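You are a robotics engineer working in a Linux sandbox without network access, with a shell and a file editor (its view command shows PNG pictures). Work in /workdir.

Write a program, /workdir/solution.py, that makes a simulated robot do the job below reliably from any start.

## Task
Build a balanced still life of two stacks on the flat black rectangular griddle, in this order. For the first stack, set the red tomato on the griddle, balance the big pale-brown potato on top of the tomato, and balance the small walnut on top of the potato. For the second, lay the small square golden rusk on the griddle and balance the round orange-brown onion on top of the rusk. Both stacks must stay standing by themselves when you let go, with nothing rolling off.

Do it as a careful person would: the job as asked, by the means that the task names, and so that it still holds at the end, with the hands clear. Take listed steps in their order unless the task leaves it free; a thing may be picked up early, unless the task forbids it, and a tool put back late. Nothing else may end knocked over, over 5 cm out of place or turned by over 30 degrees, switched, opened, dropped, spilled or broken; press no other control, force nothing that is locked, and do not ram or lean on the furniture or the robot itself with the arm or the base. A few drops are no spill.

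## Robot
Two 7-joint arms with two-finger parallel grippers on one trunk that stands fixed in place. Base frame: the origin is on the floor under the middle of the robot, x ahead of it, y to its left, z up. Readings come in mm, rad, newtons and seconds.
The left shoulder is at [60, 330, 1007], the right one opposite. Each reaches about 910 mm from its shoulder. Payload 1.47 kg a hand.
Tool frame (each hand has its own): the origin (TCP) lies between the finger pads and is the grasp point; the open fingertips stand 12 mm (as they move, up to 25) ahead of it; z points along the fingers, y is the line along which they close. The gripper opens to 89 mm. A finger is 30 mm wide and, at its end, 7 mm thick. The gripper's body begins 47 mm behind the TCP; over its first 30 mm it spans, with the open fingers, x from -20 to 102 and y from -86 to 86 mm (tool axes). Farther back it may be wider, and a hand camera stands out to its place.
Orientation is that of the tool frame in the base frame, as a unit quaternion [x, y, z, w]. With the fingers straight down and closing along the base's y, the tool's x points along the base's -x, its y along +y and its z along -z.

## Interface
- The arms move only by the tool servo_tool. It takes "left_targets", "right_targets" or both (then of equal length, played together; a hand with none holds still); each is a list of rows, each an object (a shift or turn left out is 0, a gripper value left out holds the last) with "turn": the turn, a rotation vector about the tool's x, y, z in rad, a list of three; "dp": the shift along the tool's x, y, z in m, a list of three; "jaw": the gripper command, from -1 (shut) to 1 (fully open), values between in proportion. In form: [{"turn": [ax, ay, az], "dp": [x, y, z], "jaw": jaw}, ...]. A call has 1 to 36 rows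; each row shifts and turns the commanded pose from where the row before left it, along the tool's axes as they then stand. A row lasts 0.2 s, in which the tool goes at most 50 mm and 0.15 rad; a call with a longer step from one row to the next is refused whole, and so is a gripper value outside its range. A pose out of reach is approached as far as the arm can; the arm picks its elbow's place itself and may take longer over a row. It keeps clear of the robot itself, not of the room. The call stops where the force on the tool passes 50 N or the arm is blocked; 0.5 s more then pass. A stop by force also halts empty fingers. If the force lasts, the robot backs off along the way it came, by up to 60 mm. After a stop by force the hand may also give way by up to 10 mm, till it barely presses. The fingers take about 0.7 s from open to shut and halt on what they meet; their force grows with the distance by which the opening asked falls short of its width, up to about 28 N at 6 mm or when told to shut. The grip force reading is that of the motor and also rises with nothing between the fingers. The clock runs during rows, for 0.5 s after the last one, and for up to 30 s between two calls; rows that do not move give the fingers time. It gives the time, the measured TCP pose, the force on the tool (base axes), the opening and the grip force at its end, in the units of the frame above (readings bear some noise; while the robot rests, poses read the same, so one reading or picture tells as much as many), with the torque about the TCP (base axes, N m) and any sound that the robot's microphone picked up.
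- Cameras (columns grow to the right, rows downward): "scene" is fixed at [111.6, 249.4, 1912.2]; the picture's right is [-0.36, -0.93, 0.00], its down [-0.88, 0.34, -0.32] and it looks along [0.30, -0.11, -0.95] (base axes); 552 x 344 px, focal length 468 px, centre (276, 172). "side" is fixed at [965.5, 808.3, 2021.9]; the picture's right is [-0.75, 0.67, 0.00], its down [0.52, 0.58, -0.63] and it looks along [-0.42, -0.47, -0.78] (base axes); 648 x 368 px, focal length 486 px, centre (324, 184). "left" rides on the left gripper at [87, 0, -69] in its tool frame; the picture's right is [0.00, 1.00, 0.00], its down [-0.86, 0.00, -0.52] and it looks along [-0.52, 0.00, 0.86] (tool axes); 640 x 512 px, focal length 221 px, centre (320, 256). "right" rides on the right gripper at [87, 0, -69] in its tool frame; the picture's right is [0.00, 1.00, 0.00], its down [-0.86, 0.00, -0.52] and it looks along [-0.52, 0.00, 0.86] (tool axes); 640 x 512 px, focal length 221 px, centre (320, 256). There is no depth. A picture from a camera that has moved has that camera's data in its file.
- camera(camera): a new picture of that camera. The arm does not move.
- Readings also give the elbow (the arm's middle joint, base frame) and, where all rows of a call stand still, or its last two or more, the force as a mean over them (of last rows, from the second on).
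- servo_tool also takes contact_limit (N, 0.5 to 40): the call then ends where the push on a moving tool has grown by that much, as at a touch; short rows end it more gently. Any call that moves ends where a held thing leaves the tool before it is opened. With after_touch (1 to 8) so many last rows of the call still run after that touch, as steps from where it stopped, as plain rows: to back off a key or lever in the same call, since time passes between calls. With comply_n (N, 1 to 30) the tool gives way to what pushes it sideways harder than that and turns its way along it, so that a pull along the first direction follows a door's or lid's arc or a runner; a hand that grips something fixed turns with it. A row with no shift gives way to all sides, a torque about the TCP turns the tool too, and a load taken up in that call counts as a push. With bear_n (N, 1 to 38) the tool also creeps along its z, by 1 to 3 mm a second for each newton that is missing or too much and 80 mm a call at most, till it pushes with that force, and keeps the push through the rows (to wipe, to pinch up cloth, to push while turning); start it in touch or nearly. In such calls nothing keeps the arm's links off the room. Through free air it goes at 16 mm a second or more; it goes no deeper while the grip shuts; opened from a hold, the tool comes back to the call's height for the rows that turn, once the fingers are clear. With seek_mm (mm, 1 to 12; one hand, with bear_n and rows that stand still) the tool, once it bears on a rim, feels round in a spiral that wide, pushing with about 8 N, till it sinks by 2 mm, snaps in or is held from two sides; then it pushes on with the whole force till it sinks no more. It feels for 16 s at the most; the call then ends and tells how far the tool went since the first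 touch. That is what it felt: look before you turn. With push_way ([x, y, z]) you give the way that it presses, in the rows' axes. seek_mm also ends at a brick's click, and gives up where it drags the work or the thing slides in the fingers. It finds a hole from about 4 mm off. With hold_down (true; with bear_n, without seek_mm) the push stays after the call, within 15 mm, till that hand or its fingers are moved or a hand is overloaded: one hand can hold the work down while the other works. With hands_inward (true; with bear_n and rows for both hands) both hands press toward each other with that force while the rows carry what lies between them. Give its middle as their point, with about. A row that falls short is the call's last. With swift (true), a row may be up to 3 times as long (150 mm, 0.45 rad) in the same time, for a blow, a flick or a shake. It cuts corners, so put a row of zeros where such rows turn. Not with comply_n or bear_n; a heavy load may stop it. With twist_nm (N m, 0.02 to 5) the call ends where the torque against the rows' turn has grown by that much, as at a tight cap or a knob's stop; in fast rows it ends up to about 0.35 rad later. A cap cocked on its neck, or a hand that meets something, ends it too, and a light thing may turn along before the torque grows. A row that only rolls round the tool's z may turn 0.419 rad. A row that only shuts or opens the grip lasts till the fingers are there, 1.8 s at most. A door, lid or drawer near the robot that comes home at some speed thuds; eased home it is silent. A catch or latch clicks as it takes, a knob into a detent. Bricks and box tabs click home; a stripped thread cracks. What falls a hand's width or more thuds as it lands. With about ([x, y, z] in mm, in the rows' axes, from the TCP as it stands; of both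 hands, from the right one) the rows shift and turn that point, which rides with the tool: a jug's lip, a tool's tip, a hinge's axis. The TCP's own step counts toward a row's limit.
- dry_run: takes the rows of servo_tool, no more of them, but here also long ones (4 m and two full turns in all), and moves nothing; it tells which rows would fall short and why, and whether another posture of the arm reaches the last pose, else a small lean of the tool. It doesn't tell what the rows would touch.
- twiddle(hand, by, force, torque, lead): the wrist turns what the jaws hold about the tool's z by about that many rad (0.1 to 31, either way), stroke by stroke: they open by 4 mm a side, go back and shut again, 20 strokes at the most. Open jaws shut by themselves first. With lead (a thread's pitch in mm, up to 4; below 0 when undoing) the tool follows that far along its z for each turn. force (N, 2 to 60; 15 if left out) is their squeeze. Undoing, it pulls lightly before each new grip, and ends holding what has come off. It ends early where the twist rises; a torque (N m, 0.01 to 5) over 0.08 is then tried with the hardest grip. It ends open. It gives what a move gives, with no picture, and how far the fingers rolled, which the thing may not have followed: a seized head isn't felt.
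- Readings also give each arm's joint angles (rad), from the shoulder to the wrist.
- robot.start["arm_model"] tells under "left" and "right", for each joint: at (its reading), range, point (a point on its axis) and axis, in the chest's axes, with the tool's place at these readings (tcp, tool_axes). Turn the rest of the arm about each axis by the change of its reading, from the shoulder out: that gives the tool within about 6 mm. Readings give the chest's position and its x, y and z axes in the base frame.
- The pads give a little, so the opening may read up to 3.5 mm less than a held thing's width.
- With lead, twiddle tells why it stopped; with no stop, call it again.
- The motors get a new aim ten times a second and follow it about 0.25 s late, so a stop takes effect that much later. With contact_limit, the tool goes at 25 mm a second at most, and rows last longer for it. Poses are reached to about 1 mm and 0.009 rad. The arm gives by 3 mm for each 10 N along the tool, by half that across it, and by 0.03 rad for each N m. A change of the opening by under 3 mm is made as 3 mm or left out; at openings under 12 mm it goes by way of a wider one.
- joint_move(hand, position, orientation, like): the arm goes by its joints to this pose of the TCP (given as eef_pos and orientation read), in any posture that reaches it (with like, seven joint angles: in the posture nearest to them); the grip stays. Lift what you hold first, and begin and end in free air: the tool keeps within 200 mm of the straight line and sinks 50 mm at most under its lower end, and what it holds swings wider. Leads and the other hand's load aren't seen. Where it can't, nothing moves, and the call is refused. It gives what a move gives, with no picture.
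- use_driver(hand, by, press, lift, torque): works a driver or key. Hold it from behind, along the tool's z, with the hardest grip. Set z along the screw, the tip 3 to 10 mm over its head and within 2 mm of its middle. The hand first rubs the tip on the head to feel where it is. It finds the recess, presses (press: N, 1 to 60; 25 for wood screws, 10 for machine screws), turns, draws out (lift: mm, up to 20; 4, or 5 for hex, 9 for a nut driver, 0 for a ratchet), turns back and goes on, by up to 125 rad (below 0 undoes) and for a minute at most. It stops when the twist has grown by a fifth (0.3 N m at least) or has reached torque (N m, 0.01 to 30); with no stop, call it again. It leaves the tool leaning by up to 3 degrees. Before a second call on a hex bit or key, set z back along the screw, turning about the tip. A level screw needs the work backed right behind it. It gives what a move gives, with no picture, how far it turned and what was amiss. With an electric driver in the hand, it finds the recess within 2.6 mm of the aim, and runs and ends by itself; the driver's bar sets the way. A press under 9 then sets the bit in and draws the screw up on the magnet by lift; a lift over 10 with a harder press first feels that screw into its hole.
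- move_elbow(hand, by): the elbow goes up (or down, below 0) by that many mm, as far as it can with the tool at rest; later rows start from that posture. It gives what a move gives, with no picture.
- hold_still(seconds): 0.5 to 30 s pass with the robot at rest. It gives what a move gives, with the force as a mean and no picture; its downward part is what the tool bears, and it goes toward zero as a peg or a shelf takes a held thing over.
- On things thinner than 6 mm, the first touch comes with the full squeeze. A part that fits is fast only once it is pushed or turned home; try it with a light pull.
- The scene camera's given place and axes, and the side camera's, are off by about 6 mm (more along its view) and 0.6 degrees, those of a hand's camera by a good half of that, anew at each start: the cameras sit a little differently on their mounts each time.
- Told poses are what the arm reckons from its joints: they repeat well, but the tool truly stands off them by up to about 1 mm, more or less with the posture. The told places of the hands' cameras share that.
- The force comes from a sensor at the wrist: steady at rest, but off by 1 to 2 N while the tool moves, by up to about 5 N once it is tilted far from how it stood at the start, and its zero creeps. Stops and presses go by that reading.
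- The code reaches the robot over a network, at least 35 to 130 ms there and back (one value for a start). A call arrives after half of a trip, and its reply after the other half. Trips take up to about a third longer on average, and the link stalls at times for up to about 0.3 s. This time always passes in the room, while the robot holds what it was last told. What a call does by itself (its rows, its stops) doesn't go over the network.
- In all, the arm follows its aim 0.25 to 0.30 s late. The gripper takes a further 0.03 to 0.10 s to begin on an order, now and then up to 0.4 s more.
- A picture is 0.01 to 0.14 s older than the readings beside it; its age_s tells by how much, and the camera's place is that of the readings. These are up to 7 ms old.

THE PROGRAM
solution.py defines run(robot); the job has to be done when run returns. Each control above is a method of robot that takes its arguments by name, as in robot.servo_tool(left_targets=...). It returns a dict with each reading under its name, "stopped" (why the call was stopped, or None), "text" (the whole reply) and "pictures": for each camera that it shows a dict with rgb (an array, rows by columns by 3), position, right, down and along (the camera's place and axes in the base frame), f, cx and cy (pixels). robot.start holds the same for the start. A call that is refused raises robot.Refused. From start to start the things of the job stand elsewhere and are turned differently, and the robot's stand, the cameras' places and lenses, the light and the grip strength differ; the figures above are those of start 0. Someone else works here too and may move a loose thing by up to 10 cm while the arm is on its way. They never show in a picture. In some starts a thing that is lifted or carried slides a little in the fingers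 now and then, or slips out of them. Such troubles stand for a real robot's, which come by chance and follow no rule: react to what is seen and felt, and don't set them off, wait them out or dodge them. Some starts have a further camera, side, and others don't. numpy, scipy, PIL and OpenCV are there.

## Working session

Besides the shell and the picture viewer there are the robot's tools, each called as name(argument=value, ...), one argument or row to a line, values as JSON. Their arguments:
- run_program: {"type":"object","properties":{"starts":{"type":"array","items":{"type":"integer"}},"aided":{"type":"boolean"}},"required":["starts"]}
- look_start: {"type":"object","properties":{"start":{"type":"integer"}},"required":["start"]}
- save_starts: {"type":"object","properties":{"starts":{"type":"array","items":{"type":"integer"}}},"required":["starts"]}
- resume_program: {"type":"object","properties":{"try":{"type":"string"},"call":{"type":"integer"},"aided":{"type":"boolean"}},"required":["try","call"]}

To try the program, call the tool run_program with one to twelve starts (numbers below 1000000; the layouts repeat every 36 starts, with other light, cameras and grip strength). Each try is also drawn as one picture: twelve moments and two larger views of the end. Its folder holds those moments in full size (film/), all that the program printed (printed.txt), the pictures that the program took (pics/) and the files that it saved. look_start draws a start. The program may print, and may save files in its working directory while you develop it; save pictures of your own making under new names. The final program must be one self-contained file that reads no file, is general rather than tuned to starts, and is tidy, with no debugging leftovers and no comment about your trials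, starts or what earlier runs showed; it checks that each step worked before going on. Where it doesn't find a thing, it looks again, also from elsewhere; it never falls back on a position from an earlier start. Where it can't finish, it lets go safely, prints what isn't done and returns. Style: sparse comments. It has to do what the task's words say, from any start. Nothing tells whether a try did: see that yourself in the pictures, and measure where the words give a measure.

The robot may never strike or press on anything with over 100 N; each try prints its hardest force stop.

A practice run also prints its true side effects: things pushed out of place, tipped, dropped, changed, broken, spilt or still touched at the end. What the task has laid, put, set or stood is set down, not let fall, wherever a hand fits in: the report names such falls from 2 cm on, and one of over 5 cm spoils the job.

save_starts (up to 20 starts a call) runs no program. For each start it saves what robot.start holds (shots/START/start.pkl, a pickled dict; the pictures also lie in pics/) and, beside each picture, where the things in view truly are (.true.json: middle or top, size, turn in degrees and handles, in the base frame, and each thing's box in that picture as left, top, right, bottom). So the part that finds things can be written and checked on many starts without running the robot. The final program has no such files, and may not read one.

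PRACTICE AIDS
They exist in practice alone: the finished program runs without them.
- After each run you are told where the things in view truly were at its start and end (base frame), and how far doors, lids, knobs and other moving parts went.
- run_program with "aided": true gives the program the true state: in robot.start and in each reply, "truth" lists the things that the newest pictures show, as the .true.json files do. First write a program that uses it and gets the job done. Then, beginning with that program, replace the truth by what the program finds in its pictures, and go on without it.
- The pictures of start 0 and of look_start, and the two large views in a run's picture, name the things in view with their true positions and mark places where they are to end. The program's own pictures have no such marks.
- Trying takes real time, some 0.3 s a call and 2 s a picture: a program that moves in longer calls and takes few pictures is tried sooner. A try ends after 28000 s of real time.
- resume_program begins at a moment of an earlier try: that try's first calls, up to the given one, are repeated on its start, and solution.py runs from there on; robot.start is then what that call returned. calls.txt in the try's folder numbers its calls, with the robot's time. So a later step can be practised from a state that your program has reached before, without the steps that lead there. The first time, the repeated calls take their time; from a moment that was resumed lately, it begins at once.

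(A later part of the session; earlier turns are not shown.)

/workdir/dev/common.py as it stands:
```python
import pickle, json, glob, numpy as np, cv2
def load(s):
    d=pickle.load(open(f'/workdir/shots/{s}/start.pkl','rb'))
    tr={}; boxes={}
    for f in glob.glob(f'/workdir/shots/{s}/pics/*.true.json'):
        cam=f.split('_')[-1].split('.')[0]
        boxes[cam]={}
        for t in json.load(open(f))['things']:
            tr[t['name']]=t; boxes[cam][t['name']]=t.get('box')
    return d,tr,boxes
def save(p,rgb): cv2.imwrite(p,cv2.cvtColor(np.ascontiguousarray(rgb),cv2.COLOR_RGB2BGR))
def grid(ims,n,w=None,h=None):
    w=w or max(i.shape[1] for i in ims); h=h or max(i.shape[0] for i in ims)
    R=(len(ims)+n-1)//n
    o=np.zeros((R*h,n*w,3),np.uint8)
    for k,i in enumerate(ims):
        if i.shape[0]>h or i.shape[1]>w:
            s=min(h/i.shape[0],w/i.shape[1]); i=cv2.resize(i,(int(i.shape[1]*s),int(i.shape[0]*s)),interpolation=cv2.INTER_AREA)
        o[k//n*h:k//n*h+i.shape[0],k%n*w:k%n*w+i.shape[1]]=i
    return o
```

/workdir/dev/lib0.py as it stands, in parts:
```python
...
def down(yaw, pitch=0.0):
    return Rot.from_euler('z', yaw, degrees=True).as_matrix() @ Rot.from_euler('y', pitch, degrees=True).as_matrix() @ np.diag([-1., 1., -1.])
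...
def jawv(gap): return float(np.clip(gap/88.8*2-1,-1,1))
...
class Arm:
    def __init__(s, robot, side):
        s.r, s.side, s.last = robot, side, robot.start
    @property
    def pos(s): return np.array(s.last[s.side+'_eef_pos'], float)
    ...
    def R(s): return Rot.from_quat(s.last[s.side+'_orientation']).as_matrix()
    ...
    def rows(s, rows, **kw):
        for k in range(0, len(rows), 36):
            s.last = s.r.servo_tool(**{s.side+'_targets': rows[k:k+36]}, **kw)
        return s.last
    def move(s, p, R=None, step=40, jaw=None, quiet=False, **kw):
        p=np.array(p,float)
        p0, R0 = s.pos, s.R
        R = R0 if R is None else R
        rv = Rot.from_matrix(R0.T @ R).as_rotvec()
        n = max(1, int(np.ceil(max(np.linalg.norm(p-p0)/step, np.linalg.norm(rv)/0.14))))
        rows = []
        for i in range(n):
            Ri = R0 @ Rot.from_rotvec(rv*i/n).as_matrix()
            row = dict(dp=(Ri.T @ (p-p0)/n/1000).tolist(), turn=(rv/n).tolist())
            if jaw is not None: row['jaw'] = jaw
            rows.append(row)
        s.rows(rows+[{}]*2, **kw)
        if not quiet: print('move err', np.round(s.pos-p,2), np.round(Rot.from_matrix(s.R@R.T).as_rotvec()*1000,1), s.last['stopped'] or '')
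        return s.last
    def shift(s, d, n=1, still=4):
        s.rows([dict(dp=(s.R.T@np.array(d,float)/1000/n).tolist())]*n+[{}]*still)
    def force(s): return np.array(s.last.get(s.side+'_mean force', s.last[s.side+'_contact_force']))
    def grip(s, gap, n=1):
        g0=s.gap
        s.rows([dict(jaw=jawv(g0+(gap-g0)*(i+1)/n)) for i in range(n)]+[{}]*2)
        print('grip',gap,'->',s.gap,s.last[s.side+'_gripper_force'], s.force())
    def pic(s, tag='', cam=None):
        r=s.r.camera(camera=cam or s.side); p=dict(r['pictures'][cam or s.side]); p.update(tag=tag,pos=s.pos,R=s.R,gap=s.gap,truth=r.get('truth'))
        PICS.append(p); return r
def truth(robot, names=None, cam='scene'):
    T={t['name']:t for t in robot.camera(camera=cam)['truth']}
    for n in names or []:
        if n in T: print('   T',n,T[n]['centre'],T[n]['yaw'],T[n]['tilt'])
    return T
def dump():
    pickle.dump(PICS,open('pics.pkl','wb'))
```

```bash
cd /workdir; head -32 runs/005_start0/printed.txt; cat dev/lib0.py > solution.py; cat >> solution.py <<'E'

def run(robot):
    a = Arm(robot, 'left'); b=Arm(robot,'right')
    b.move([300,-330,1200],down(0))
    a.move([450,160,1050],down(-90))
    R0=a.R
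    def show(tag): print(tag,a.pos,Rot.from_matrix(a.R@R0.T).as_rotvec()*1000,a.force(),a.last['left_joint angles'])
    show('0')
    for i in range(10):
        a.shift([0.2,0,0]); show('x.2')
    for i in range(8):
        a.shift([0,0,-0.3]); show('z.3')
    for i in range(4):
        a.shift([0,0,10]);a.shift([0,0,-10]); show('updown')
    for i in range(6):
        a.rows([dict(dp=[0,0,-0.004]),dict(dp=[0,0.0002,0.004])]+[{}]*4); show('wig y.2')
    for i in range(6):
        a.rows([dict(turn=[0.002,0,0])]+[{}]*4); show('turn')
    for i in range(3):
        a.last=robot.hold_still(seconds=5); show('still')
    for g in [80,70,60,50,40,30,20]:
        a.grip(g)
    for g in [21,22,23,24,25,26,27]:
        a.grip(g)
E
```

```text
move err [-0.8 -0.8 -0.7] [0. 0. 2.] 
move err [-0.2  0.2 -0.3] [ 1.4 -1.4 -0. ] 
move err [0.4 0.2 0.7] [ 1.4 -1.4 -0. ] 
move err [-0.1 -0.3 -0.5] [ 1.4 -1.4 -0. ] 
grip 44 -> 44.5 2.1 [-0.37  0.27  0.17]
move err [ 0.2 -0.6  0.4] [ 1.4 -1.4 -0. ] 
[-0.82  0.39 -0.26]
   T tomato [263.0, 201.0, 991.0] -37.0 7
move err [-0.6 -0.6 -0.2] [ 0.  -2.8 -2.8] 
move err [ 0.   0.5 -0.3] [ 4.2  4.2 -0. ] 
  step [449.9 160.5 931.6] [-0.02  0.02 -0.03] [-0.07, -0.02, 0.0]
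  step [449.8 160.2 930.5] [ 0.03 -0.39  0.46] [0.04, -0.03, 0.0]
  step [449.8 160.2 930.5] [-0.01 -0.42  0.46] [0.02, -0.02, 0.0]
  step [449.8 160.3 929.5] [-0.04  0.04  0.08] [-0.1, -0.01, 0.0]
  step [449.8 160.3 929.5] [-0.03  0.14  0.09] [-0.06, -0.04, 0.0]
  step [449.9 160.3 928.2] [-0.08 -0.21  0.13] [-0.04, -0.06, -0.01]
  step [449.9 160.3 928.2] [-0.13 -0.28  0.14] [0.0, -0.03, -0.01]
  step [449.9 160.3 928.2] [-0.17 -0.26  0.14] [-0.04, -0.04, 0.0]
  step [449.6 160.3 927. ] [-0.33 -0.21  0.24] [-0.02, -0.06, -0.01]
  step [449.6 160.3 927. ] [-0.35 -0.23  0.28] [-0.01, -0.09, 0.0]
  step [449.8 160.2 925.9] [-0.2  -0.05  0.4 ] [-0.04, -0.05, -0.01]
  step [449.8 160.2 925.9] [-0.21 -0.13  0.43] [-0.05, -0.06, 0.0]
  step [449.8 160.3 924.7] [-0.23 -0.21  0.57] [-0.01, -0.07, -0.01]
grip 52.5 -> 53.1 0.1 [-0.44  0.12  0.14]
grip 70 -> 70.4 0.0 [-0.4   0.12  0.18]
move err [0.1 0.3 0.1] [ 4.2  4.2 -0. ] 
   T tomato [451.0, 161.0, 915.0] -36.0 7
move err [ 0.5 -0.8 -0.4] [-1.5 -1.3  3.2] 
move err [0.3 0.4 0.5] [-1.5 -1.3  3.2] 
grip 54 -> 54.4 0.0 [-0.36 -0.18  0.51]
move err [ 0.3 -0.2  0.3] [-1.3  1.5 -5.3] 
[-0.85  0.3   0.27]
```

run_program(
  starts=[0],
  aided=true,
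)

```text
start 0: the program ran to its end; ended at 108 s after 57 calls; force stops 0; side effects: none; picture: runs/006_start0/film.png
truly, at the start (base frame, mm): tomato middle [261.0, 201.0, 911.0], turned -36.0 degrees; iron griddle middle [539.0, 156.0, 901.0], turned 4.0 degrees; potato middle [264.0, 102.0, 914.0], turned 80.0 degrees; walnut middle [269.0, 299.0, 905.0], turned 0.0 degrees; hard rusk middle [686.0, 367.0, 902.0], turned -159.0 degrees; onion middle [784.0, 319.0, 920.0], turned 9.0 degrees; roaster lid middle [380.0, 469.0, 1005.0], turned -160.0 degrees; oval roaster middle [380.0, 469.0, 923.0], turned -160.0 degrees
truly, at the end (base frame, mm): tomato middle [261.0, 201.0, 911.0], turned -36.0 degrees; iron griddle middle [539.0, 156.0, 901.0], turned 4.0 degrees; potato middle [264.0, 102.0, 914.0], turned 80.0 degrees; walnut middle [269.0, 299.0, 905.0], turned 0.0 degrees; hard rusk middle [686.0, 367.0, 902.0], turned -159.0 degrees; onion middle [784.0, 319.0, 920.0], turned 9.0 degrees; roaster lid middle [380.0, 469.0, 1005.0], turned -160.0 degrees; oval roaster middle [380.0, 469.0, 923.0], turned -160.0 degrees; cooker igniter button middle [633.0, 5.0, 745.0], slid to -0.0 (shut 0.0, open 5.0); front left ring knob middle [629.0, -60.0, 745.0], turned to -0.0 degrees (shut 0.0, open 180.0)
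truly, parts that move: cooker igniter button slides from 0 (shut) to 5 (open) mm: -0 at the start, -0 to -0 on the way, -0 at the end; front left ring knob turns from 0 (shut) to 180 (open) degrees: -0 at the start, -0 to -0 on the way, -0 at the end
3]
updown [ 452.6  160.3 1047.5] [0. 0. 0.] [-0.24  0.18  0.21] [-0.735, -0.347, 0.981, 1.986, 0.295, 1.367, 1.724]
updown [ 452.1  160.6 1047.4] [0. 0. 0.] [-0.16 -0.14  0.29] [-0.73, -0.347, 0.977, 1.988, 0.295, 1.367, 1.724]
wig y.2 [ 452.2  160.6 1047.5] [0. 0. 0.] [-0.16  0.12  0.16] [-0.73, -0.347, 0.977, 1.986, 0.295, 1.367, 1.724]
wig y.2 [ 453.2  160.2 1048.1] [0. 0. 0.] [-0.29  0.1   0.04] [-0.731, -0.342, 0.981, 1.983, 0.291, 1.367, 1.728]
wig y.2 [ 453.3  160.2 1047.9] [0. 0. 0.] [-0.34  0.22 -0.08] [-0.731, -0.34, 0.981, 1.983, 0.29, 1.367, 1.73]
wig y.2 [ 453.4  160.2 1047.6] [0. 0. 0.] [-0.39  0.2   0.08] [-0.73, -0.34, 0.979, 1.983, 0.29, 1.365, 1.73]
wig y.2 [ 453.5  160.2 1047.7] [0. 0. 0.] [-0.41  0.06  0.07] [-0.73, -0.339, 0.979, 1.983, 0.288, 1.365, 1.73]
wig y.2 [ 453.6  160.2 1047.7] [0. 0. 0.] [-0.33  0.26  0.1 ] [-0.728, -0.339, 0.979, 1.983, 0.288, 1.365, 1.731]
turn [ 453.6  160.2 1047.7] [0. 0. 0.] [-0.35  0.23  0.09] [-0.728, -0.339, 0.979, 1.983, 0.288, 1.365, 1.731]
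turn [ 453.6  160.2 1047.7] [0. 0. 0.] [-0.36  0.24  0.11] [-0.728, -0.339, 0.979, 1.983, 0.288, 1.365, 1.731]
turn [ 453.6  160.2 1047.7] [0. 0. 0.] [-0.34  0.23  0.17] [-0.728, -0.339, 0.979, 1.983, 0.288, 1.365, 1.731]
turn [ 453.6  160.2 1047.7] [0. 0. 0.] [-0.35  0.19  0.17] [-0.728, -0.339, 0.979, 1.983, 0.288, 1.365, 1.731]
turn [ 453.6  160.2 1047.7] [0. 0. 0.] [-0.37  0.2   0.13] [-0.728, -0.339, 0.979, 1.983, 0.288, 1.365, 1.731]
turn [ 453.7  160.2 1047.7] [ 4.25  9.9  -1.44] [-0.58  0.11  0.33] [-0.733, -0.328, 0.988, 1.974, 0.279, 1.372, 1.738]
still [ 453.7  160.2 1047.7] [ 4.25  9.9  -1.44] [-0.61  0.12  0.37] [-0.733, -0.328, 0.988, 1.974, 0.279, 1.372, 1.738]
still [ 453.7  160.2 1047.7] [ 4.25  9.9  -1.44] [-0.61  0.1   0.4 ] [-0.733, -0.328, 0.988, 1.974, 0.279, 1.372, 1.738]
still [ 453.7  160.2 1047.7] [ 4.25  9.9  -1.44] [-0.56  0.13  0.42] [-0.733, -0.328, 0.988, 1.974, 0.279, 1.372, 1.738]
grip 80 -> 80.0 0.0 [-0.57  0.13  0.43]
grip 70 -> 70.1 0.1 [-0.58  0.16  0.4 ]
grip 60 -> 60.0 0.0 [-0.59  0.2   0.39]
grip 50 -> 49.9 0.1 [-0.62  0.21  0.41]
grip 40 -> 40.0 0.1 [-0.63  0.24  0.47]
grip 30 -> 30.1 0.0 [-0.62  0.25  0.46]
grip 20 -> 20.0 0.1 [-0.64  0.26  0.46]
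grip 21 -> 20.0 0.0 [-0.63  0.26  0.44]
grip 22 -> 22.7 0.0 [-0.62  0.26  0.44]
grip 23 -> 22.7 0.1 [-0.65  0.25  0.47]
grip 24 -> 22.7 0.2 [-0.62  0.26  0.45]
grip 25 -> 25.9 0.1 [-0.65  0.27  0.41]
grip 26 -> 25.9 0.0 [-0.68  0.29  0.44]
grip 27 -> 25.9 0.1 [-0.68  0.32  0.43]
```

```bash
cd /workdir; head -26 runs/006_start0/printed.txt | cut -c1-150
```

```text
move err [-0.8 -0.8 -0.7] [0. 0. 2.] 
move err [ 0.5  0.4 -0.2] [-2.8  2.8 -1.4] 
0 [ 450.5  160.4 1049.8] [0. 0. 0.] [ 0.28 -0.05 -0.17] [-0.74, -0.361, 0.979, 1.984, 0.307, 1.377, 1.716]
x.2 [ 450.5  160.4 1049.8] [0. 0. 0.] [-0.25  0.21  0.04] [-0.74, -0.361, 0.981, 1.984, 0.307, 1.377, 1.716]
x.2 [ 450.5  160.4 1049.8] [0. 0. 0.] [-0.27  0.24  0.04] [-0.74, -0.361, 0.981, 1.984, 0.307, 1.377, 1.716]
x.2 [ 450.5  160.4 1049.8] [0. 0. 0.] [-0.33  0.24  0.06] [-0.74, -0.361, 0.981, 1.984, 0.307, 1.377, 1.716]
x.2 [ 451.5  159.8 1049.9] [0. 0. 0.] [-0.29  0.2   0.01] [-0.742, -0.358, 0.984, 1.981, 0.304, 1.375, 1.719]
x.2 [ 451.5  159.8 1049.8] [0. 0. 0.] [-0.28  0.16  0.02] [-0.742, -0.358, 0.984, 1.981, 0.304, 1.375, 1.719]
x.2 [ 451.5  159.8 1049.9] [0. 0. 0.] [-0.3   0.12  0.  ] [-0.742, -0.358, 0.984, 1.981, 0.304, 1.375, 1.719]
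x.2 [ 451.5  159.8 1049.8] [0. 0. 0.] [-0.27  0.11 -0.03] [-0.742, -0.358, 0.984, 1.981, 0.304, 1.375, 1.719]
x.2 [ 451.7  160.7 1050. ] [0. 0. 0.] [-0.4   0.04 -0.06] [-0.742, -0.356, 0.983, 1.981, 0.302, 1.375, 1.717]
x.2 [ 451.7  160.7 1050. ] [0. 0. 0.] [-0.5   0.06 -0.09] [-0.742, -0.356, 0.983, 1.981, 0.302, 1.375, 1.717]
x.2 [ 452.8  160.2 1050.1] [0. 0. 0.] [-0.28  0.14 -0.01] [-0.745, -0.353, 0.988, 1.977, 0.3, 1.375, 1.721]
z.3 [ 452.8  160.2 1050.1] [0. 0. 0.] [-0.33  0.16 -0.01] [-0.745, -0.353, 0.988, 1.977, 0.3, 1.375, 1.721]
z.3 [ 452.8  160.2 1050.1] [0. 0. 0.] [-0.34  0.18  0.  ] [-0.745, -0.353, 0.988, 1.977, 0.3, 1.375, 1.721]
z.3 [ 452.8  160.4 1049.1] [0. 0. 0.] [-0.31  0.23 -0.13] [-0.745, -0.353, 0.988, 1.981, 0.3, 1.372, 1.721]
z.3 [ 452.8  160.4 1049.1] [0. 0. 0.] [-0.34  0.19 -0.1 ] [-0.745, -0.353, 0.988, 1.981, 0.3, 1.372, 1.721]
z.3 [ 452.8  160.4 1049.1] [0. 0. 0.] [-0.39  0.18 -0.12] [-0.745, -0.353, 0.988, 1.981, 0.3, 1.372, 1.721]
z.3 [ 452.8  160.3 1048.1] [0. 0. 0.] [-0.24  0.08 -0.08] [-0.745, -0.353, 0.988, 1.984, 0.3, 1.37, 1.721]
z.3 [ 452.8  160.3 1048.1] [0. 0. 0.] [-0.27  0.09 -0.07] [-0.745, -0.353, 0.988, 1.984, 0.3, 1.37, 1.721]
z.3 [ 452.8  160.3 1048.1] [0. 0. 0.] [-0.31  0.06 -0.06] [-0.745, -0.353, 0.988, 1.984, 0.3, 1.37, 1.721]
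updown [ 452.8  160.5 1047.5] [0. 0. 0.] [-0.24  0.09  0.23] [-0.742, -0.351, 0.986, 1.986, 0.298, 1.368, 1.721]
updown [ 452.3  159.9 1047.3] [0. 0. 0.] [-0.11 -0.11  0.07] [-0.737, -0.351, 0.984, 1.986, 0.298, 1.367, 1.723]
updown [ 452.6  160.3 1047.5] [0. 0. 0.] [-0.24  0.18  0.21] [-0.735, -0.347, 0.981, 1.986, 0.295, 1.367, 1.724]
updown [ 452.1  160.6 1047.4] [0. 0. 0.] [-0.16 -0.14  0.29] [-0.73, -0.347, 0.977, 1.988, 0.295, 1.367, 1.724]
wig y.2 [ 452.2  160.6 1047.5] [0. 0. 0.] [-0.16  0.12  0.16] [-0.73, -0.347, 0.977, 1.986, 0.295, 1.367, 1.724]
```

```bash
cd /workdir; python3 - <<'E'
s=open('dev/lib0.py').read()
s=s.replace("s.r, s.side, s.last = robot, side, robot.start","s.r, s.side, s.last = robot, side, robot.start\n        s.cp, s.cR = s.pos, s.R")
s=s.replace("p0, R0 = s.pos, s.R\n","if np.linalg.norm(s.cp-s.pos)>2.5: s.cp,s.cR=s.pos,s.R\n        p0, R0 = s.cp, s.cR\n")
s=s.replace("        if not quiet: print","        s.cp,s.cR=p,R\n        if not quiet and (np.linalg.norm(s.pos-p)>1.2 or s.last['stopped']): print")
s=s.replace("s.rows([dict(dp=(s.R.T@np.array(d,float)/1000/n).tolist())]*n+[{}]*still)","s.rows([dict(dp=(s.cR.T@np.array(d,float)/1000/n).tolist())]*n+[{}]*still); s.cp=s.cp+d")
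s+='''
def touch(a, dz=1.0, thr=1.0, nmax=12):
    a.shift([0,0,0]); f0=a.force()
    for i in range(nmax):
        a.shift([0,0,-dz]); f=a.force()-f0
        if abs(f[2])>thr: 
            print('  touch',i,a.pos,f, a.last[a.side+'_ft_torque']); return True
    print('no touch'); return False
'''
open('dev/lib0.py','w').write(s)
E
cat dev/lib0.py > solution.py; cat >> solution.py <<'E'

def pick(robot,a,name,Rf,dz,w,open_=None):
    c=np.array(truth(robot,[name],'scene')[name]['centre']) if False else np.array({t['name']:t for t in robot.start['truth']}[name]['centre'])
    t=None
    for k in range(2):
        R=Rf(t) if t else a.R
        a.move([c[0],c[1],1060 if k==0 else 990],R,jaw=jawv(open_ or min(w+25,88)))
        t=truth(robot,[name],'left')[name]; c=np.array(t['centre'])
    R=Rf(t)
    a.move([c[0],c[1],990],R);a.move([c[0],c[1],c[2]+dz],R); a.grip(w-6,6)
    a.move([c[0],c[1],1040],R)
    t=truth(robot,[name],'left')[name]
    off=np.array(t['centre'])-a.pos; print('off',off); return off
def run(robot):
    a = Arm(robot, 'left'); b=Arm(robot,'right')
    b.move([300,-330,1200],down(0))
    G=np.array([450,160.])
    a.move([300,250,1150],down(-90))
    off=pick(robot,a,'tomato',lambda t:down(-90),10,46)
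    a.move([*G,1000]); a.move([*G,915-off[2]+4])
    touch(a); a.grip(a.gap+8,4); a.grip(70); a.move([*G,1030])
    T2=truth(robot,['tomato'],'left')
    off=pick(robot,a,'potato',lambda t:down((t['yaw']%180)-180),9,59)
    t=np.array(T2['tomato']['centre'])
    P=t[:2]-off[:2]+[2,0]
    a.move([*P,1030]); a.move([*P,t[2]+22+24.5-off[2]+5]); a.pic('over')
    touch(a,thr=1.0); truth(robot,['tomato','potato'],'left'); a.grip(a.gap+8,4); truth(robot,['tomato','potato'],'left');a.grip(89); a.move([*P,1080])
    robot.hold_still(seconds=3)
    T4=truth(robot,['tomato','potato'],'left')
    a.move([*P,1080],down(-135))
    off=pick(robot,a,'walnut',lambda t:down(-130+90),12.5,31,open_=48)
    t=np.array(T4['potato']['centre'])
    P=t[:2]-off[:2]
    a.move([*P,1060]); a.move([*P,t[2]+24.5+15-off[2]+4]); a.pic('over')
    touch(a,thr=0.8); truth(robot,['tomato','potato','walnut'],'left'); a.grip(a.gap+8,4); truth(robot,['tomato','potato','walnut'],'left');a.grip(60); a.move([*P,1100])
    robot.hold_still(seconds=3)
    T4=truth(robot,['tomato','potato','walnut'],'left')
    dump()
E
```

```text
(no output)
```

run_program(
  starts=[0],
  aided=true,
)

```text
start 0: the program ran to its end; ended at 111 s after 74 calls; force stops 0; side effects: none; picture: runs/007_start0/film.png
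truly, at the start (base frame, mm): tomato middle [261.0, 201.0, 911.0], turned -36.0 degrees; iron griddle middle [539.0, 156.0, 901.0], turned 4.0 degrees; potato middle [264.0, 102.0, 914.0], turned 80.0 degrees; walnut middle [269.0, 299.0, 905.0], turned 0.0 degrees; hard rusk middle [686.0, 367.0, 902.0], turned -159.0 degrees; onion middle [784.0, 319.0, 920.0], turned 9.0 degrees; roaster lid middle [380.0, 469.0, 1005.0], turned -160.0 degrees; oval roaster middle [380.0, 469.0, 923.0], turned -160.0 degrees
truly, at the end (base frame, mm): tomato middle [433.0, 143.0, 915.0], turned 17.0 degrees; iron griddle middle [539.0, 156.0, 901.0], turned 4.0 degrees; potato middle [458.0, 199.0, 918.0], turned 34.0 degrees; walnut middle [459.0, 201.0, 955.0], turned 1.0 degrees; hard rusk middle [686.0, 367.0, 902.0], turned -159.0 degrees; onion middle [784.0, 319.0, 920.0], turned 9.0 degrees; roaster lid middle [381.0, 473.0, 1005.0], turned -159.0 degrees; oval roaster middle [380.0, 469.0, 923.0], turned -160.0 degrees; cooker igniter button middle [633.0, 5.0, 745.0], slid to -0.0 (shut 0.0, open 5.0)
truly, parts that move: cooker igniter button slides from 0 (shut) to 5 (open) mm: -0 at the start, -0 to -0 on the way, -0 at the end; front left ring knob turns from 0 (shut) to 180 (open) degrees: -0 at the start, -0 to -0 on the way, -0 at the end; back left ring knob turns from 0 (shut) to 180 (open) degrees: -0 at the start, -0 to -0 on the way, -0 at the end; back right ring knob turns from 0 (shut) to 180 (open) degrees: -0 at the start, -0 to -0 on the way, -0 at the end
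move err [-0.8 -0.8 -0.7] [0. 0. 2.] 
   T tomato [261.0, 201.0, 911.0] -36.0 7
move err [-0.1  1.1 -0.7] [4.2 1.4 2.8] 
   T tomato [261.0, 201.0, 911.0] -36.0 7
move err [ 0.   1.1 -0.6] [4.2 1.4 2.8] 
grip 40 -> 42.4 10.2 [-0.24  0.32  0.31]
   T tomato [263.0, 201.0, 1030.0] -36.0 7
off [ 2.   0.1 -9.8]
  touch 4 [450.5 160.5 924.5] [-0.67  0.1   3.35] [0.06, -0.03, 0.01]
grip 50.4 -> 51.5 0.0 [-0.36 -0.04  0.32]
grip 70 -> 69.6 0.1 [-0.36 -0.06  0.19]
   T tomato [452.0, 160.0, 915.0] -36.0 7
   T potato [264.0, 102.0, 914.0] 80.0 0
   T potato [264.0, 102.0, 914.0] 80.0 0
grip 53 -> 58.4 21.1 [-0.17  0.13  0.38]
   T potato [264.0, 103.0, 1031.0] 80.0 0
off [ 0.   0.7 -9. ]
  touch 4 [454.2 159.  970.9] [-0.04 -0.23  1.46] [-0.03, -0.11, -0.01]
   T tomato [453.0, 160.0, 915.0] -36.0 7
   T potato [455.0, 160.0, 962.0] 80.0 0
grip 66.4 -> 67.5 0.1 [-0.36  0.06 -0.02]
   T tomato [433.0, 143.0, 915.0] 17.0 7
   T potato [458.0, 199.0, 918.0] 34.0 0
grip 89 -> 88.3 0.1 [-0.34  0.08  0.03]
   T tomato [433.0, 143.0, 915.0] 17.0 7
   T potato [458.0, 199.0, 918.0] 34.0 0
   T walnut [269.0, 299.0, 905.0] 0.0 0
   T walnut [269.0, 299.0, 905.0] 0.0 0
move err [ 2.3 -1.6  6.5] [ 20.3 -20.2  -2.3] 
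grip 25 -> 33.6 26.9 [-0.22 -1.7   8.54]
move err [ 0.1  0.8 -3.2] [-11.8   8.5  -4.2] 
   T walnut [269.0, 300.0, 1021.0] -1.0 2
off [ -0.1   0.2 -15.8]
move err [-0.8  0.8 -0.9] [ 1.9 -0.7 -1.9] 
  touch 4 [458.5 199.2 971.6] [ 0.02 -0.25  1.03] [-0.03, -0.07, 0.0]
   T tomato [433.0, 143.0, 915.0] 17.0 7
   T potato [458.0, 199.0, 918.0] 34.0 0
   T walnut [458.0, 200.0, 956.0] -1.0 2
grip 41.6 -> 41.9 0.0 [-0.5   0.13  0.32]
   T tomato [433.0, 143.0, 915.0] 17.0 7
   T potato [458.0, 199.0, 918.0] 34.0 0
   T walnut [459.0, 201.0, 955.0] 1.0 8
grip 60 -> 60.0 0.2 [-0.56  0.18  0.17]
   T tomato [433.0, 143.0, 915.0] 17.0 7
   T potato [458.0, 199.0, 918.0] 34.0 0
   T walnut [459.0, 201.0, 955.0] 1.0 8
```

```bash
cd /workdir; cat dev/lib0.py > solution.py; cat >> solution.py <<'E'
CAM=np.array([87,0,-69.])
def pose(az,tilt,spin=0):
    return (Rot.from_euler('z',az,degrees=True)*Rot.from_euler('y',-tilt,degrees=True)*Rot.from_euler('z',spin,degrees=True)).as_matrix()@np.diag([-1.,1,-1])
def pick(robot,a,name,Rf,dz,w,open_=None):
    c=np.array({t['name']:t for t in robot.start['truth']}[name]['centre'])
    t=None
    for k in range(2):
        R=Rf(t) if t else a.R
        a.move([c[0],c[1],1060 if k==0 else 990],R,jaw=jawv(open_ or min(w+25,88)))
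        t=truth(robot,[name],'left')[name]; c=np.array(t['centre'])
    R=Rf(t)
    a.move([c[0],c[1],990],R);a.move([c[0],c[1],c[2]+dz],R); a.grip(w-6,6)
    a.move([c[0],c[1],1040],R)
    t=truth(robot,[name],'left')[name]
    off=np.array(t['centre'])-a.pos; print('off',off); return off
def orbit(a,c,tag):
    for tilt,back,up,azs in ((0,0,45,range(-40,-341,-30)),(25,45,32,range(-330,-39,15))):
        if tilt: a.move([c[0],c[1],1100]); a.move([c[0],c[1],1100],pose(azs[0],tilt))
        for az in azs:
            R=pose(az,tilt); d=np.array([np.cos(np.radians(az)),np.sin(np.radians(az)),0])
            if tilt and not (az>-125 or az<-235): up2=150
            else: up2=up
            p=np.array([c[0],c[1],c[2]+up2])-back*d
            if up2>100:
                a.move([*a.pos[:2],1090]); a.move([c[0],c[1],1090],pose(az,0)); continue
            if a.pos[2]>1050: a.move([*p[:2],1090],R,quiet=True)
            a.move(p,R,quiet=True); a.pic(tag)
    a.move([c[0],c[1],1090]); a.move([c[0],c[1],1090],down(-90))
def run(robot):
    a = Arm(robot, 'left'); b=Arm(robot,'right')
    b.move([200,-450,1200],down(0))
    G=np.array([560,155.])
    a.move([300,250,1150],down(-90))
    off=pick(robot,a,'tomato',lambda t:down(-90),10,46)
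    a.move([*G,1000]); a.move([*G,915-off[2]+4])
    touch(a); a.grip(a.gap+8,4); a.grip(88); a.move([*G,1030])
    c=np.array(truth(robot,['tomato'],'left')['tomato']['centre'])
    orbit(a,c,'tomato')
    truth(robot,['tomato'],'left')
    dump()
E
```

```text
(no output)
```

run_program(
  starts=[0],
  aided=true,
)

```text
start 0: the program ran to its end; ended at 115 s after 92 calls; force stops 0; side effects: none; picture: runs/008_start0/film.png
truly, at the start (base frame, mm): tomato middle [261.0, 201.0, 911.0], turned -36.0 degrees; iron griddle middle [539.0, 156.0, 901.0], turned 4.0 degrees; potato middle [264.0, 102.0, 914.0], turned 80.0 degrees; walnut middle [269.0, 299.0, 905.0], turned 0.0 degrees; hard rusk middle [686.0, 367.0, 902.0], turned -159.0 degrees; onion middle [784.0, 319.0, 920.0], turned 9.0 degrees; roaster lid middle [380.0, 469.0, 1005.0], turned -160.0 degrees; oval roaster middle [380.0, 469.0, 923.0], turned -160.0 degrees
truly, at the end (base frame, mm): tomato middle [562.0, 154.0, 915.0], turned -36.0 degrees; iron griddle middle [539.0, 156.0, 901.0], turned 4.0 degrees; potato middle [264.0, 102.0, 914.0], turned 80.0 degrees; walnut middle [269.0, 299.0, 905.0], turned 0.0 degrees; hard rusk middle [686.0, 367.0, 902.0], turned -159.0 degrees; onion middle [784.0, 319.0, 920.0], turned 9.0 degrees; roaster lid middle [380.0, 469.0, 1005.0], turned -160.0 degrees; cooker igniter button middle [633.0, 5.0, 745.0], slid to -0.0 (shut 0.0, open 5.0); oval roaster middle [380.0, 469.0, 923.0], turned -160.0 degrees; front left ring knob middle [629.0, -60.0, 745.0], turned to -0.0 degrees (shut 0.0, open 180.0); plastic tub middle [950.0, 199.0, 935.0], turned 0.0 degrees; stock pot middle [705.0, 559.0, 975.0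], turned 10.0 degrees
truly, parts that move: cooker igniter button slides from 0 (shut) to 5 (open) mm: -0 at the start, -0 to -0 on the way, -0 at the end; front left ring knob turns from 0 (shut) to 180 (open) degrees: -0 at the start, -0 to -0 on the way, -0 at the end; back left ring knob turns from 0 (shut) to 180 (open) degrees: -0 at the start, -0 to -0 on the way, -0 at the end; back right ring knob turns from 0 (shut) to 180 (open) degrees: -0 at the start, -0 to -0 on the way, -0 at the end; front right ring knob turns from 0 (shut) to 180 (open) degrees: -0 at the start, -0 to -0 on the way, -0 at the end
   T tomato [261.0, 201.0, 911.0] -36.0 7
   T tomato [261.0, 201.0, 911.0] -36.0 7
grip 40 -> 42.9 9.3 [-0.24  0.39  0.33]
   T tomato [263.0, 201.0, 1030.0] -36.0 7
off [ 1.6 -0.4 -9.8]
  touch 4 [560.5 154.4 925.2] [-0.33  0.09  3.1 ] [-0.03, -0.02, -0.01]
grip 50.9 -> 51.5 0.0 [-0.31  0.    0.39]
grip 88 -> 87.7 0.1 [-0.32 -0.04  0.22]
   T tomato [562.0, 154.0, 915.0] -36.0 7
move err [ 1.  -0.1 -1.1] [-0.4  2.   0. ] 
move err [ 0.8 -0.4 -1.6] [-0.1  4.6 -5.3] 
move err [ -0.3  -0.7 -48.4] [-2.2  0.   2.8] 
   T tomato [562.0, 154.0, 915.0] -36.0 7
```

```bash
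cd /workdir/dev; cat >> common.py <<'E'
def proj(p,X):
    d=np.asarray(X,float)-p['position']; z=d@p['along']
    return np.stack([p['cx']+p['f']*(d@p['right'])/z,p['cy']+p['f']*(d@p['down'])/z],-1)
def lookat(p,X,n=300,half=40.,up=(0,0,1)):
    "virtual camera aimed at X, upright"
    a=np.asarray(X,float)-p['position']; D=np.linalg.norm(a); a/=D
    r=np.cross(a,up); 
    if np.linalg.norm(r)<1e-3: r=p['right']
    r=r/np.linalg.norm(r); d=np.cross(a,r)
    g=np.linspace(-half,half,n); U,V=np.meshgrid(g,g)
    uv=proj(p,X+U[...,None]*r+V[...,None]*d).astype(np.float32)-0.5
    return cv2.remap(p['rgb'],uv[...,0],uv[...,1],cv2.INTER_CUBIC)
E
python3 -c "
from common import *
P=pickle.load(open('../runs/008_start0/pics.pkl','rb'))
print(len(P))
save('v.png',grid([lookat(p,np.array([562,154,915.]),280,35) for p in P],6))
"
```

```text
24
```

View /workdir/dev/v.png

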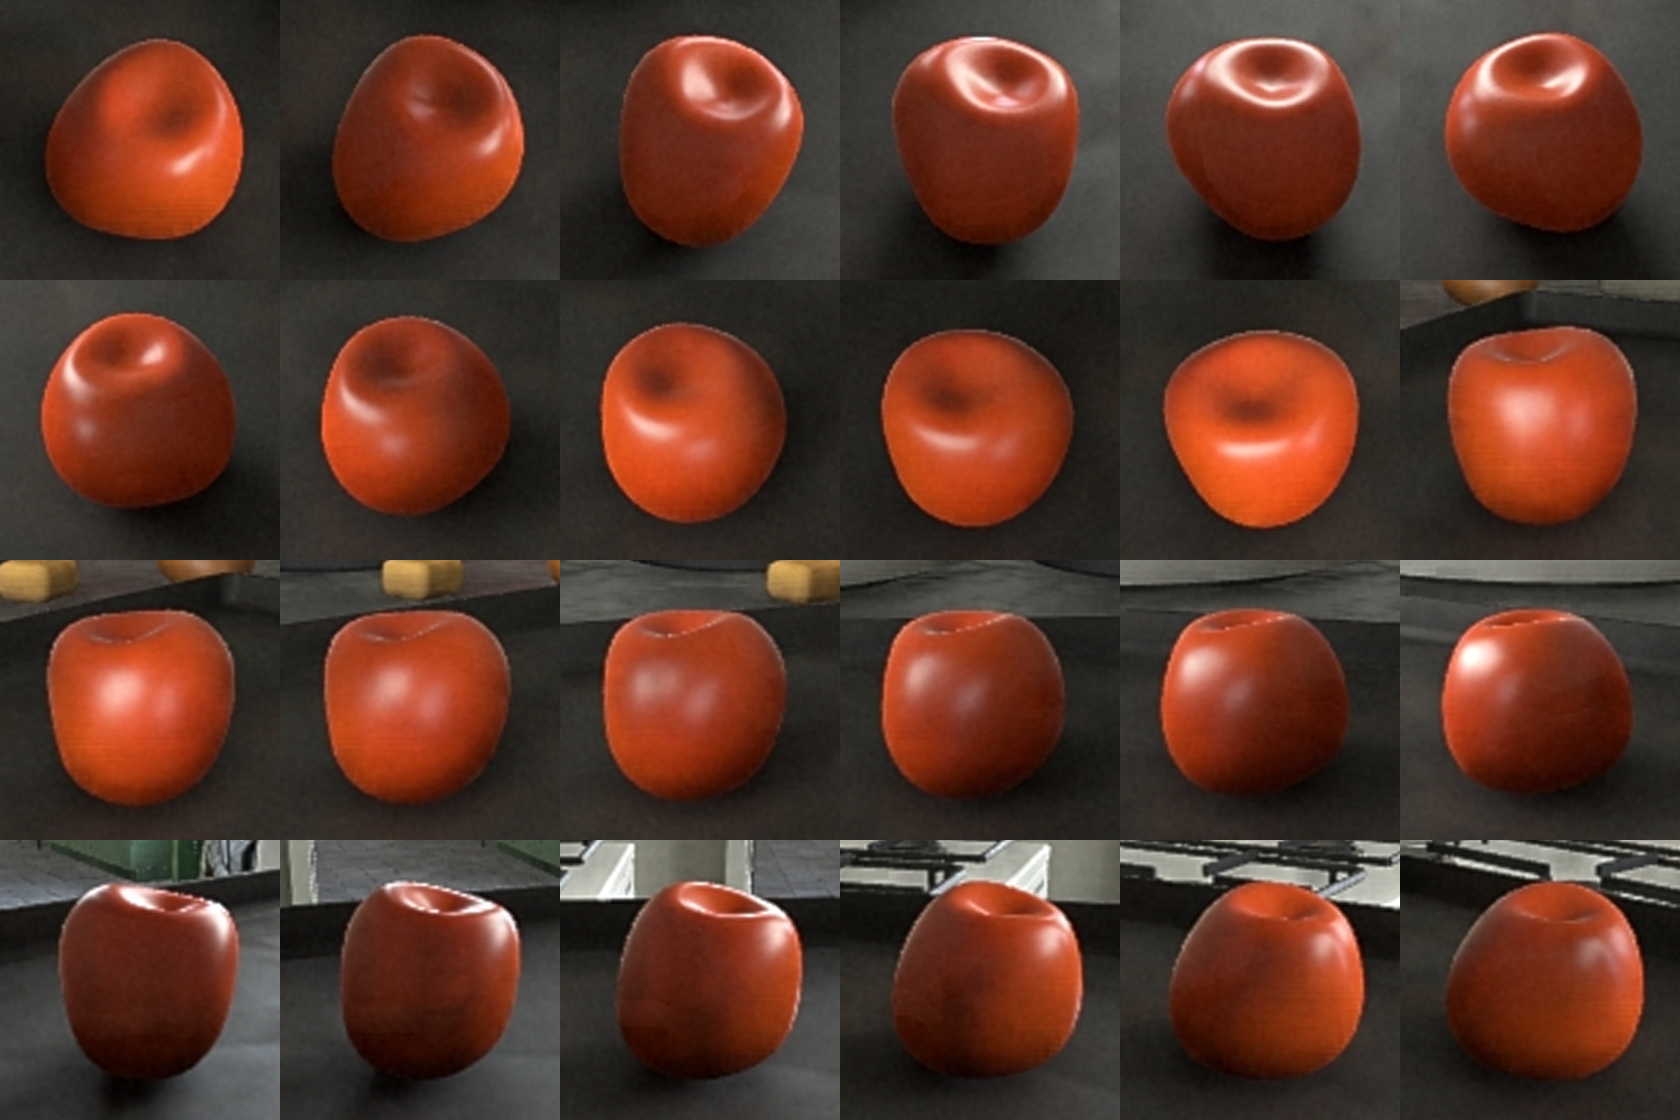

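```bash
cd /workdir/dev; cat > sil.py <<'E'
import numpy as np, cv2
from scipy import ndimage as ndi
from scipy.spatial.transform import Rotation as Rot
from scipy.optimize import least_squares
from scipy.special import sph_harm_y
from common import *
np.set_printoptions(precision=2, suppress=True, linewidth=200)
def chroma(rgb):
    f=rgb.astype(np.float32); return f[...,0]-f[...,2]
def outline(p,X,rad,n=120):
    "rays and outward normals (camera axes) of the outline round X"
    A=np.stack([p['right'],p['down'],p['along']]); 
    a=A@(X-p['position']); D=np.linalg.norm(a); a/=D
    e1=np.cross([0,1,0],a); e1/=np.linalg.norm(e1); e2=np.cross(a,e1)
    th=np.arange(n)*2*np.pi/n; r=np.arange(0.25*rad,1.5*rad,0.1)
    dirs=np.cos(th)[:,None]*e1+np.sin(th)[:,None]*e2
    Q=D*a+r[None,:,None]*dirs[:,None,:]
    u=(p['cx']+p['f']*Q[...,0]/Q[...,2]-.5).astype(np.float32); v=(p['cy']+p['f']*Q[...,1]/Q[...,2]-.5).astype(np.float32)
    f=p['rgb'].astype(np.float32)
    S=np.stack([ndi.map_coordinates(f[...,k],[v,u],order=1) for k in range(3)],-1)
    C=S[...,0]-S[...,2]; sat=C/(S[...,0]+15)
    px=D/p['f']/0.1
    R=np.full(n,np.nan)
    for i in range(n):
        m=ndi.uniform_filter1d(sat[i],int(px)+1)>0.28
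        m=ndi.binary_closing(m,np.ones(int(5*px)))
        lab,k=ndi.label(m)
        if not k: continue
        j=np.where(lab==np.argmax(np.bincount(lab)[1:])+1)[0][-1]
        a0,a1,b0,b1=j-int(4*px),j-int(2.5*px),j+int(2*px),j+int(4*px)
        if a0<0 or b1>=len(r): continue
        ci,co=C[i,a0:a1].mean(),C[i,b0:b1].mean()
        if ci-co<12: continue
        h=(ci+co)/2; w=np.where(C[i,a0:b0]>h)[0]
        k=a0+w[-1]; R[i]=r[k]+0.1*(C[i,k]-h)/(C[i,k]-C[i,k+1]+1e-6)
    ok=np.isfinite(R); Rf=np.interp(th,th[ok],R[ok],period=2*np.pi)
    Rs=ndi.gaussian_filter1d(ndi.median_filter(Rf,5,mode='wrap'),1.5,mode='wrap')
    ok&=np.abs(Rf-Rs)<0.7
    Pp=D*a+Rf[:,None]*dirs; Ps=D*a+Rs[:,None]*dirs
    T=np.roll(Ps,-1,0)-np.roll(Ps,1,0)
    N=np.cross(T,Pp); N/=np.linalg.norm(N,axis=1)[:,None]
    N*=np.sign((N*dirs).sum(1))[:,None]
    return (Pp/np.linalg.norm(Pp,axis=1)[:,None])[ok],N[ok]
def sh(N,L):
    t=np.arccos(np.clip(N[:,2],-1,1)); f=np.arctan2(N[:,1],N[:,0]); o=[];ls=[]
    for l in range(L+1):
        for m in range(l+1):
            y=sph_harm_y(l,m,t,f); o.append(y.real); ls.append(l)
            if m: o.append(y.imag); ls.append(l)
    return np.stack(o,1),np.array(ls)
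def sphere(n):
    k=np.arange(n)+.5; z=1-2*k/n; f=k*np.pi*(3-5**.5); return np.stack([np.sqrt(1-z*z)*np.cos(f),np.sqrt(1-z*z)*np.sin(f),z],1)
def axes(p): return np.stack([p['right'],p['down'],p['along']],1)
E
cat > fit1.py <<'E'
from sil import *
P=pickle.load(open('../runs/008_start0/pics.pkl','rb'))
X=np.array([562,154,915.])
O=[outline(p,X,28) for p in P]; print([len(o[0]) for o in O])
def planes(x,per=None):
    Ns=[];H=[]
    for k,(p,(d,n)) in enumerate(zip(P,O)):
        A=axes(p); N=n@(A@Rot.from_rotvec(x[3:6]/100).as_matrix()).T; C=p['position']+A@x[:3]
        if per is not None: C=C+per[k]
        Ns.append(N);H.append(N@(C-X))
    return Ns,H
L=10
def res(x):
    Ns,H=planes(x); B,ls=sh(np.vstack(Ns),L); h=np.concatenate(H)
    c=np.linalg.solve(B.T@B+np.diag(1e-5*(ls*(ls+1))**2),B.T@h); res.c=c
    return np.r_[B@c-h,x[:3]/3*.3,x[3:]/.6*.3]
r=least_squares(res,np.zeros(6),loss='soft_l1',f_scale=.3,diff_step=None); print(r.x,np.std(r.fun)); res(r.x)
Ns,H=planes(r.x)
for p,N,h in zip(P,Ns,H):
    e=sh(N,L)[0]@res.c-h; A=axes(p); M=np.c_[N@A[:,:2],np.ones(len(N))]; s=np.linalg.lstsq(M,e,rcond=None)[0]; print(s,np.std(e-M@s).round(2),end=' | ')
pickle.dump((res.c,r.x),open('tom0.pkl','wb'))
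for d in ([1,0,0],[-1,0,0],[0,1,0],[0,-1,0],[0,0,1],[0,0,-1]): print(d,sh(np.array([d],float),L)[0]@res.c)
from scipy.spatial import HalfspaceIntersection, ConvexHull
N=np.vstack(Ns); h=sh(N,L)[0]@res.c
V=HalfspaceIntersection(np.c_[N,-h],np.zeros(3)).intersections
hull=ConvexHull(V); T=V[hull.simplices]; vol=np.abs(np.linalg.det(T))/6; print('com',(T.sum(1)/4*vol[:,None]).sum(0)/vol.sum(),vol.sum())
g=np.arange(-24,25,3.)
for sgn in (1,-1):
  print('    ',' '.join('%5d'%x for x in g))
  for y in g[::-1]:
    row=[]
    for x in g:
        k=N[:,2]*sgn>1e-3; z=((h-N[:,0]*x-N[:,1]*y)/N[:,2])[k]; z=z.min() if sgn>0 else z.max()
        row.append('%5.1f'%z if (N@[x,y,z]-h).max()<.01 else '     ')
    print('%4d'%y,' '.join(row))
E
python3 fit1.py
```

```text
[120, 120, 120, 118, 107, 112, 118, 120, 120, 120, 120, 120, 120, 110, 120, 120, 118, 111, 107, 111, 112, 120, 120, 120]
[ 0.12 -2.1  17.07 -0.96  0.19 -0.45] 0.7168299521945577
[0.02 0.21 0.03] 0.14 | [ 0.2   0.02 -0.06] 0.17 | [-0.01 -0.09  0.04] 0.12 | [-0.03 -0.05 -0.02] 0.41 | [0.14 0.45 0.3 ] 1.33 | [ 0.01 -0.21 -0.12] 0.39 | [-0.15 -0.01 -0.03] 0.29 | [ 0.17  0.04 -0.08] 0.23 | [ 0.07  0.08 -0.06] 0.19 | [-0.16  0.05 -0.01] 0.15 | [-0.09 -0.57 -0.08] 0.16 | [ 0.01 -0.04 -0.08] 0.4 | [0.1  0.38 0.09] 0.24 | [-0.17 -1.28 -0.71] 2.33 | [0.02 0.07 0.08] 0.22 | [-0.08  0.17  0.05] 0.36 | [-0.09 -0.05  0.  ] 0.44 | [0.2  0.32 0.16] 0.96 | [-0.14  0.72  0.49] 1.06 | [-0.15  0.03  0.17] 0.58 | [-0.07  0.07  0.05] 0.25 | [-0.   -0.14 -0.02] 0.26 | [ 0.09 -0.01 -0.07] 0.21 | [ 0.14 -0.03 -0.04] 0.29 | [1, 0, 0] [19.13]
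[-1, 0, 0] [22.69]
[0, 1, 0] [22.53]
[0, -1, 0] [21.61]
[0, 0, 1] [17.52]
[0, 0, -1] [29.63]
com [-1.52 -0.01 -5.32] 43904.31622508583
       -24   -21   -18   -15   -12    -9    -6    -3     0     3     6     9    12    15    18    21    24
  24                                                                                                      
  21                                      -1.7   3.6   3.5   1.8  -0.9                                    
  18                                 6.8   8.4   8.9   8.6   7.3   5.2   2.1  -3.5                        
  15                    -0.1   8.9  10.8  11.1  11.2  10.8  10.0   8.8   5.9   2.0  -4.2                  
  12                     9.1  12.1  12.3  12.4  12.4  11.9  11.2  10.2   9.1   5.7   0.9                  
   9               8.1  10.6  12.2  13.6  13.6  13.5  13.0  12.3  11.5  10.5   8.4   4.0  -3.7            
   6         3.5   8.9  10.8  12.4  13.8  14.7  14.6  14.1  13.4  12.7  11.7  10.4   6.2  -0.9            
   3         5.9   9.0  10.9  12.5  13.8  15.0  15.5  15.1  14.5  13.8  13.0  11.7   7.6   0.7            
   0         6.1   8.9  10.8  12.4  13.7  15.0  16.0  16.1  15.6  14.9  13.9  12.5   8.3   1.2            
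  -3         4.8   8.9  10.6  12.2  13.6  14.9  15.8  16.6  16.5  15.8  14.9  12.7   8.5   0.6            
  -6         2.2   8.6  10.4  11.9  13.3  14.5  15.5  16.3  16.0  15.2  14.4  12.4   8.1                  
  -9        -2.9   6.9  10.0  11.6  13.0  14.1  15.1  15.3  14.8  14.0  13.2  11.6   6.8                  
 -12               3.1   8.3  11.0  12.5  13.6  14.2  14.3  13.5  12.7  11.9  10.0   3.0                  
 -15                     4.7   7.9  10.4  12.2  13.1  13.0  12.2  11.5  10.6   6.9                        
 -18                           3.4   6.3   8.3   9.7  10.7  10.7   9.8   4.6                              
 -21                                      -0.2   2.1   3.7                                                
 -24                                                                                                      
       -24   -21   -18   -15   -12    -9    -6    -3     0     3     6     9    12    15    18    21    24
  24                                                                                                      
  21                                      -5.0 -13.1 -14.6 -14.6 -13.2                                    
  18                               -12.8 -16.4 -18.5 -19.5 -19.9 -18.8 -16.9 -12.6                        
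  15                         -14.2 -18.0 -20.0 -21.1 -21.7 -21.8 -21.5 -20.2 -17.9 -12.3                  
  12                   -14.1 -19.0 -20.9 -22.2 -22.9 -23.4 -23.5 -23.1 -22.1 -20.4 -17.4                  
   9             -12.1 -18.9 -21.4 -22.8 -23.9 -24.6 -25.0 -25.2 -24.5 -23.3 -21.7 -19.1 -14.3            
   6        -6.2 -17.5 -21.2 -23.0 -24.4 -25.4 -26.1 -26.6 -26.8 -25.8 -24.4 -22.4 -19.8 -15.7            
   3       -13.4 -20.1 -22.6 -24.4 -25.7 -26.8 -27.6 -28.2 -28.2 -26.6 -24.7 -22.6 -19.9 -15.6            
   0       -15.5 -20.8 -23.3 -25.3 -26.9 -28.1 -29.1 -28.5 -27.3 -25.8 -24.0 -22.0 -19.5 -13.8            
  -3       -15.6 -20.9 -23.4 -25.4 -27.0 -28.4 -28.2 -27.3 -26.2 -24.8 -23.2 -21.3 -18.2 -10.1            
  -6       -14.5 -20.2 -23.0 -24.7 -26.0 -26.8 -26.7 -26.0 -25.0 -23.8 -22.3 -20.1 -15.8                  
  -9       -11.8 -18.3 -21.9 -23.6 -24.6 -25.1 -25.1 -24.6 -23.8 -22.7 -21.0 -17.7 -12.0                  
 -12             -14.9 -19.6 -22.2 -23.1 -23.5 -23.5 -23.1 -22.3 -21.0 -18.5 -14.3  -5.0                  
 -15                   -15.5 -19.2 -21.4 -21.8 -21.7 -21.2 -20.2 -18.2 -14.9  -9.1                        
 -18                         -13.0 -16.1 -17.5 -18.2 -17.9 -16.6 -13.8  -7.1                              
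 -21                                      -7.6 -10.7  -9.0                                                
 -24                                                                                                      
```

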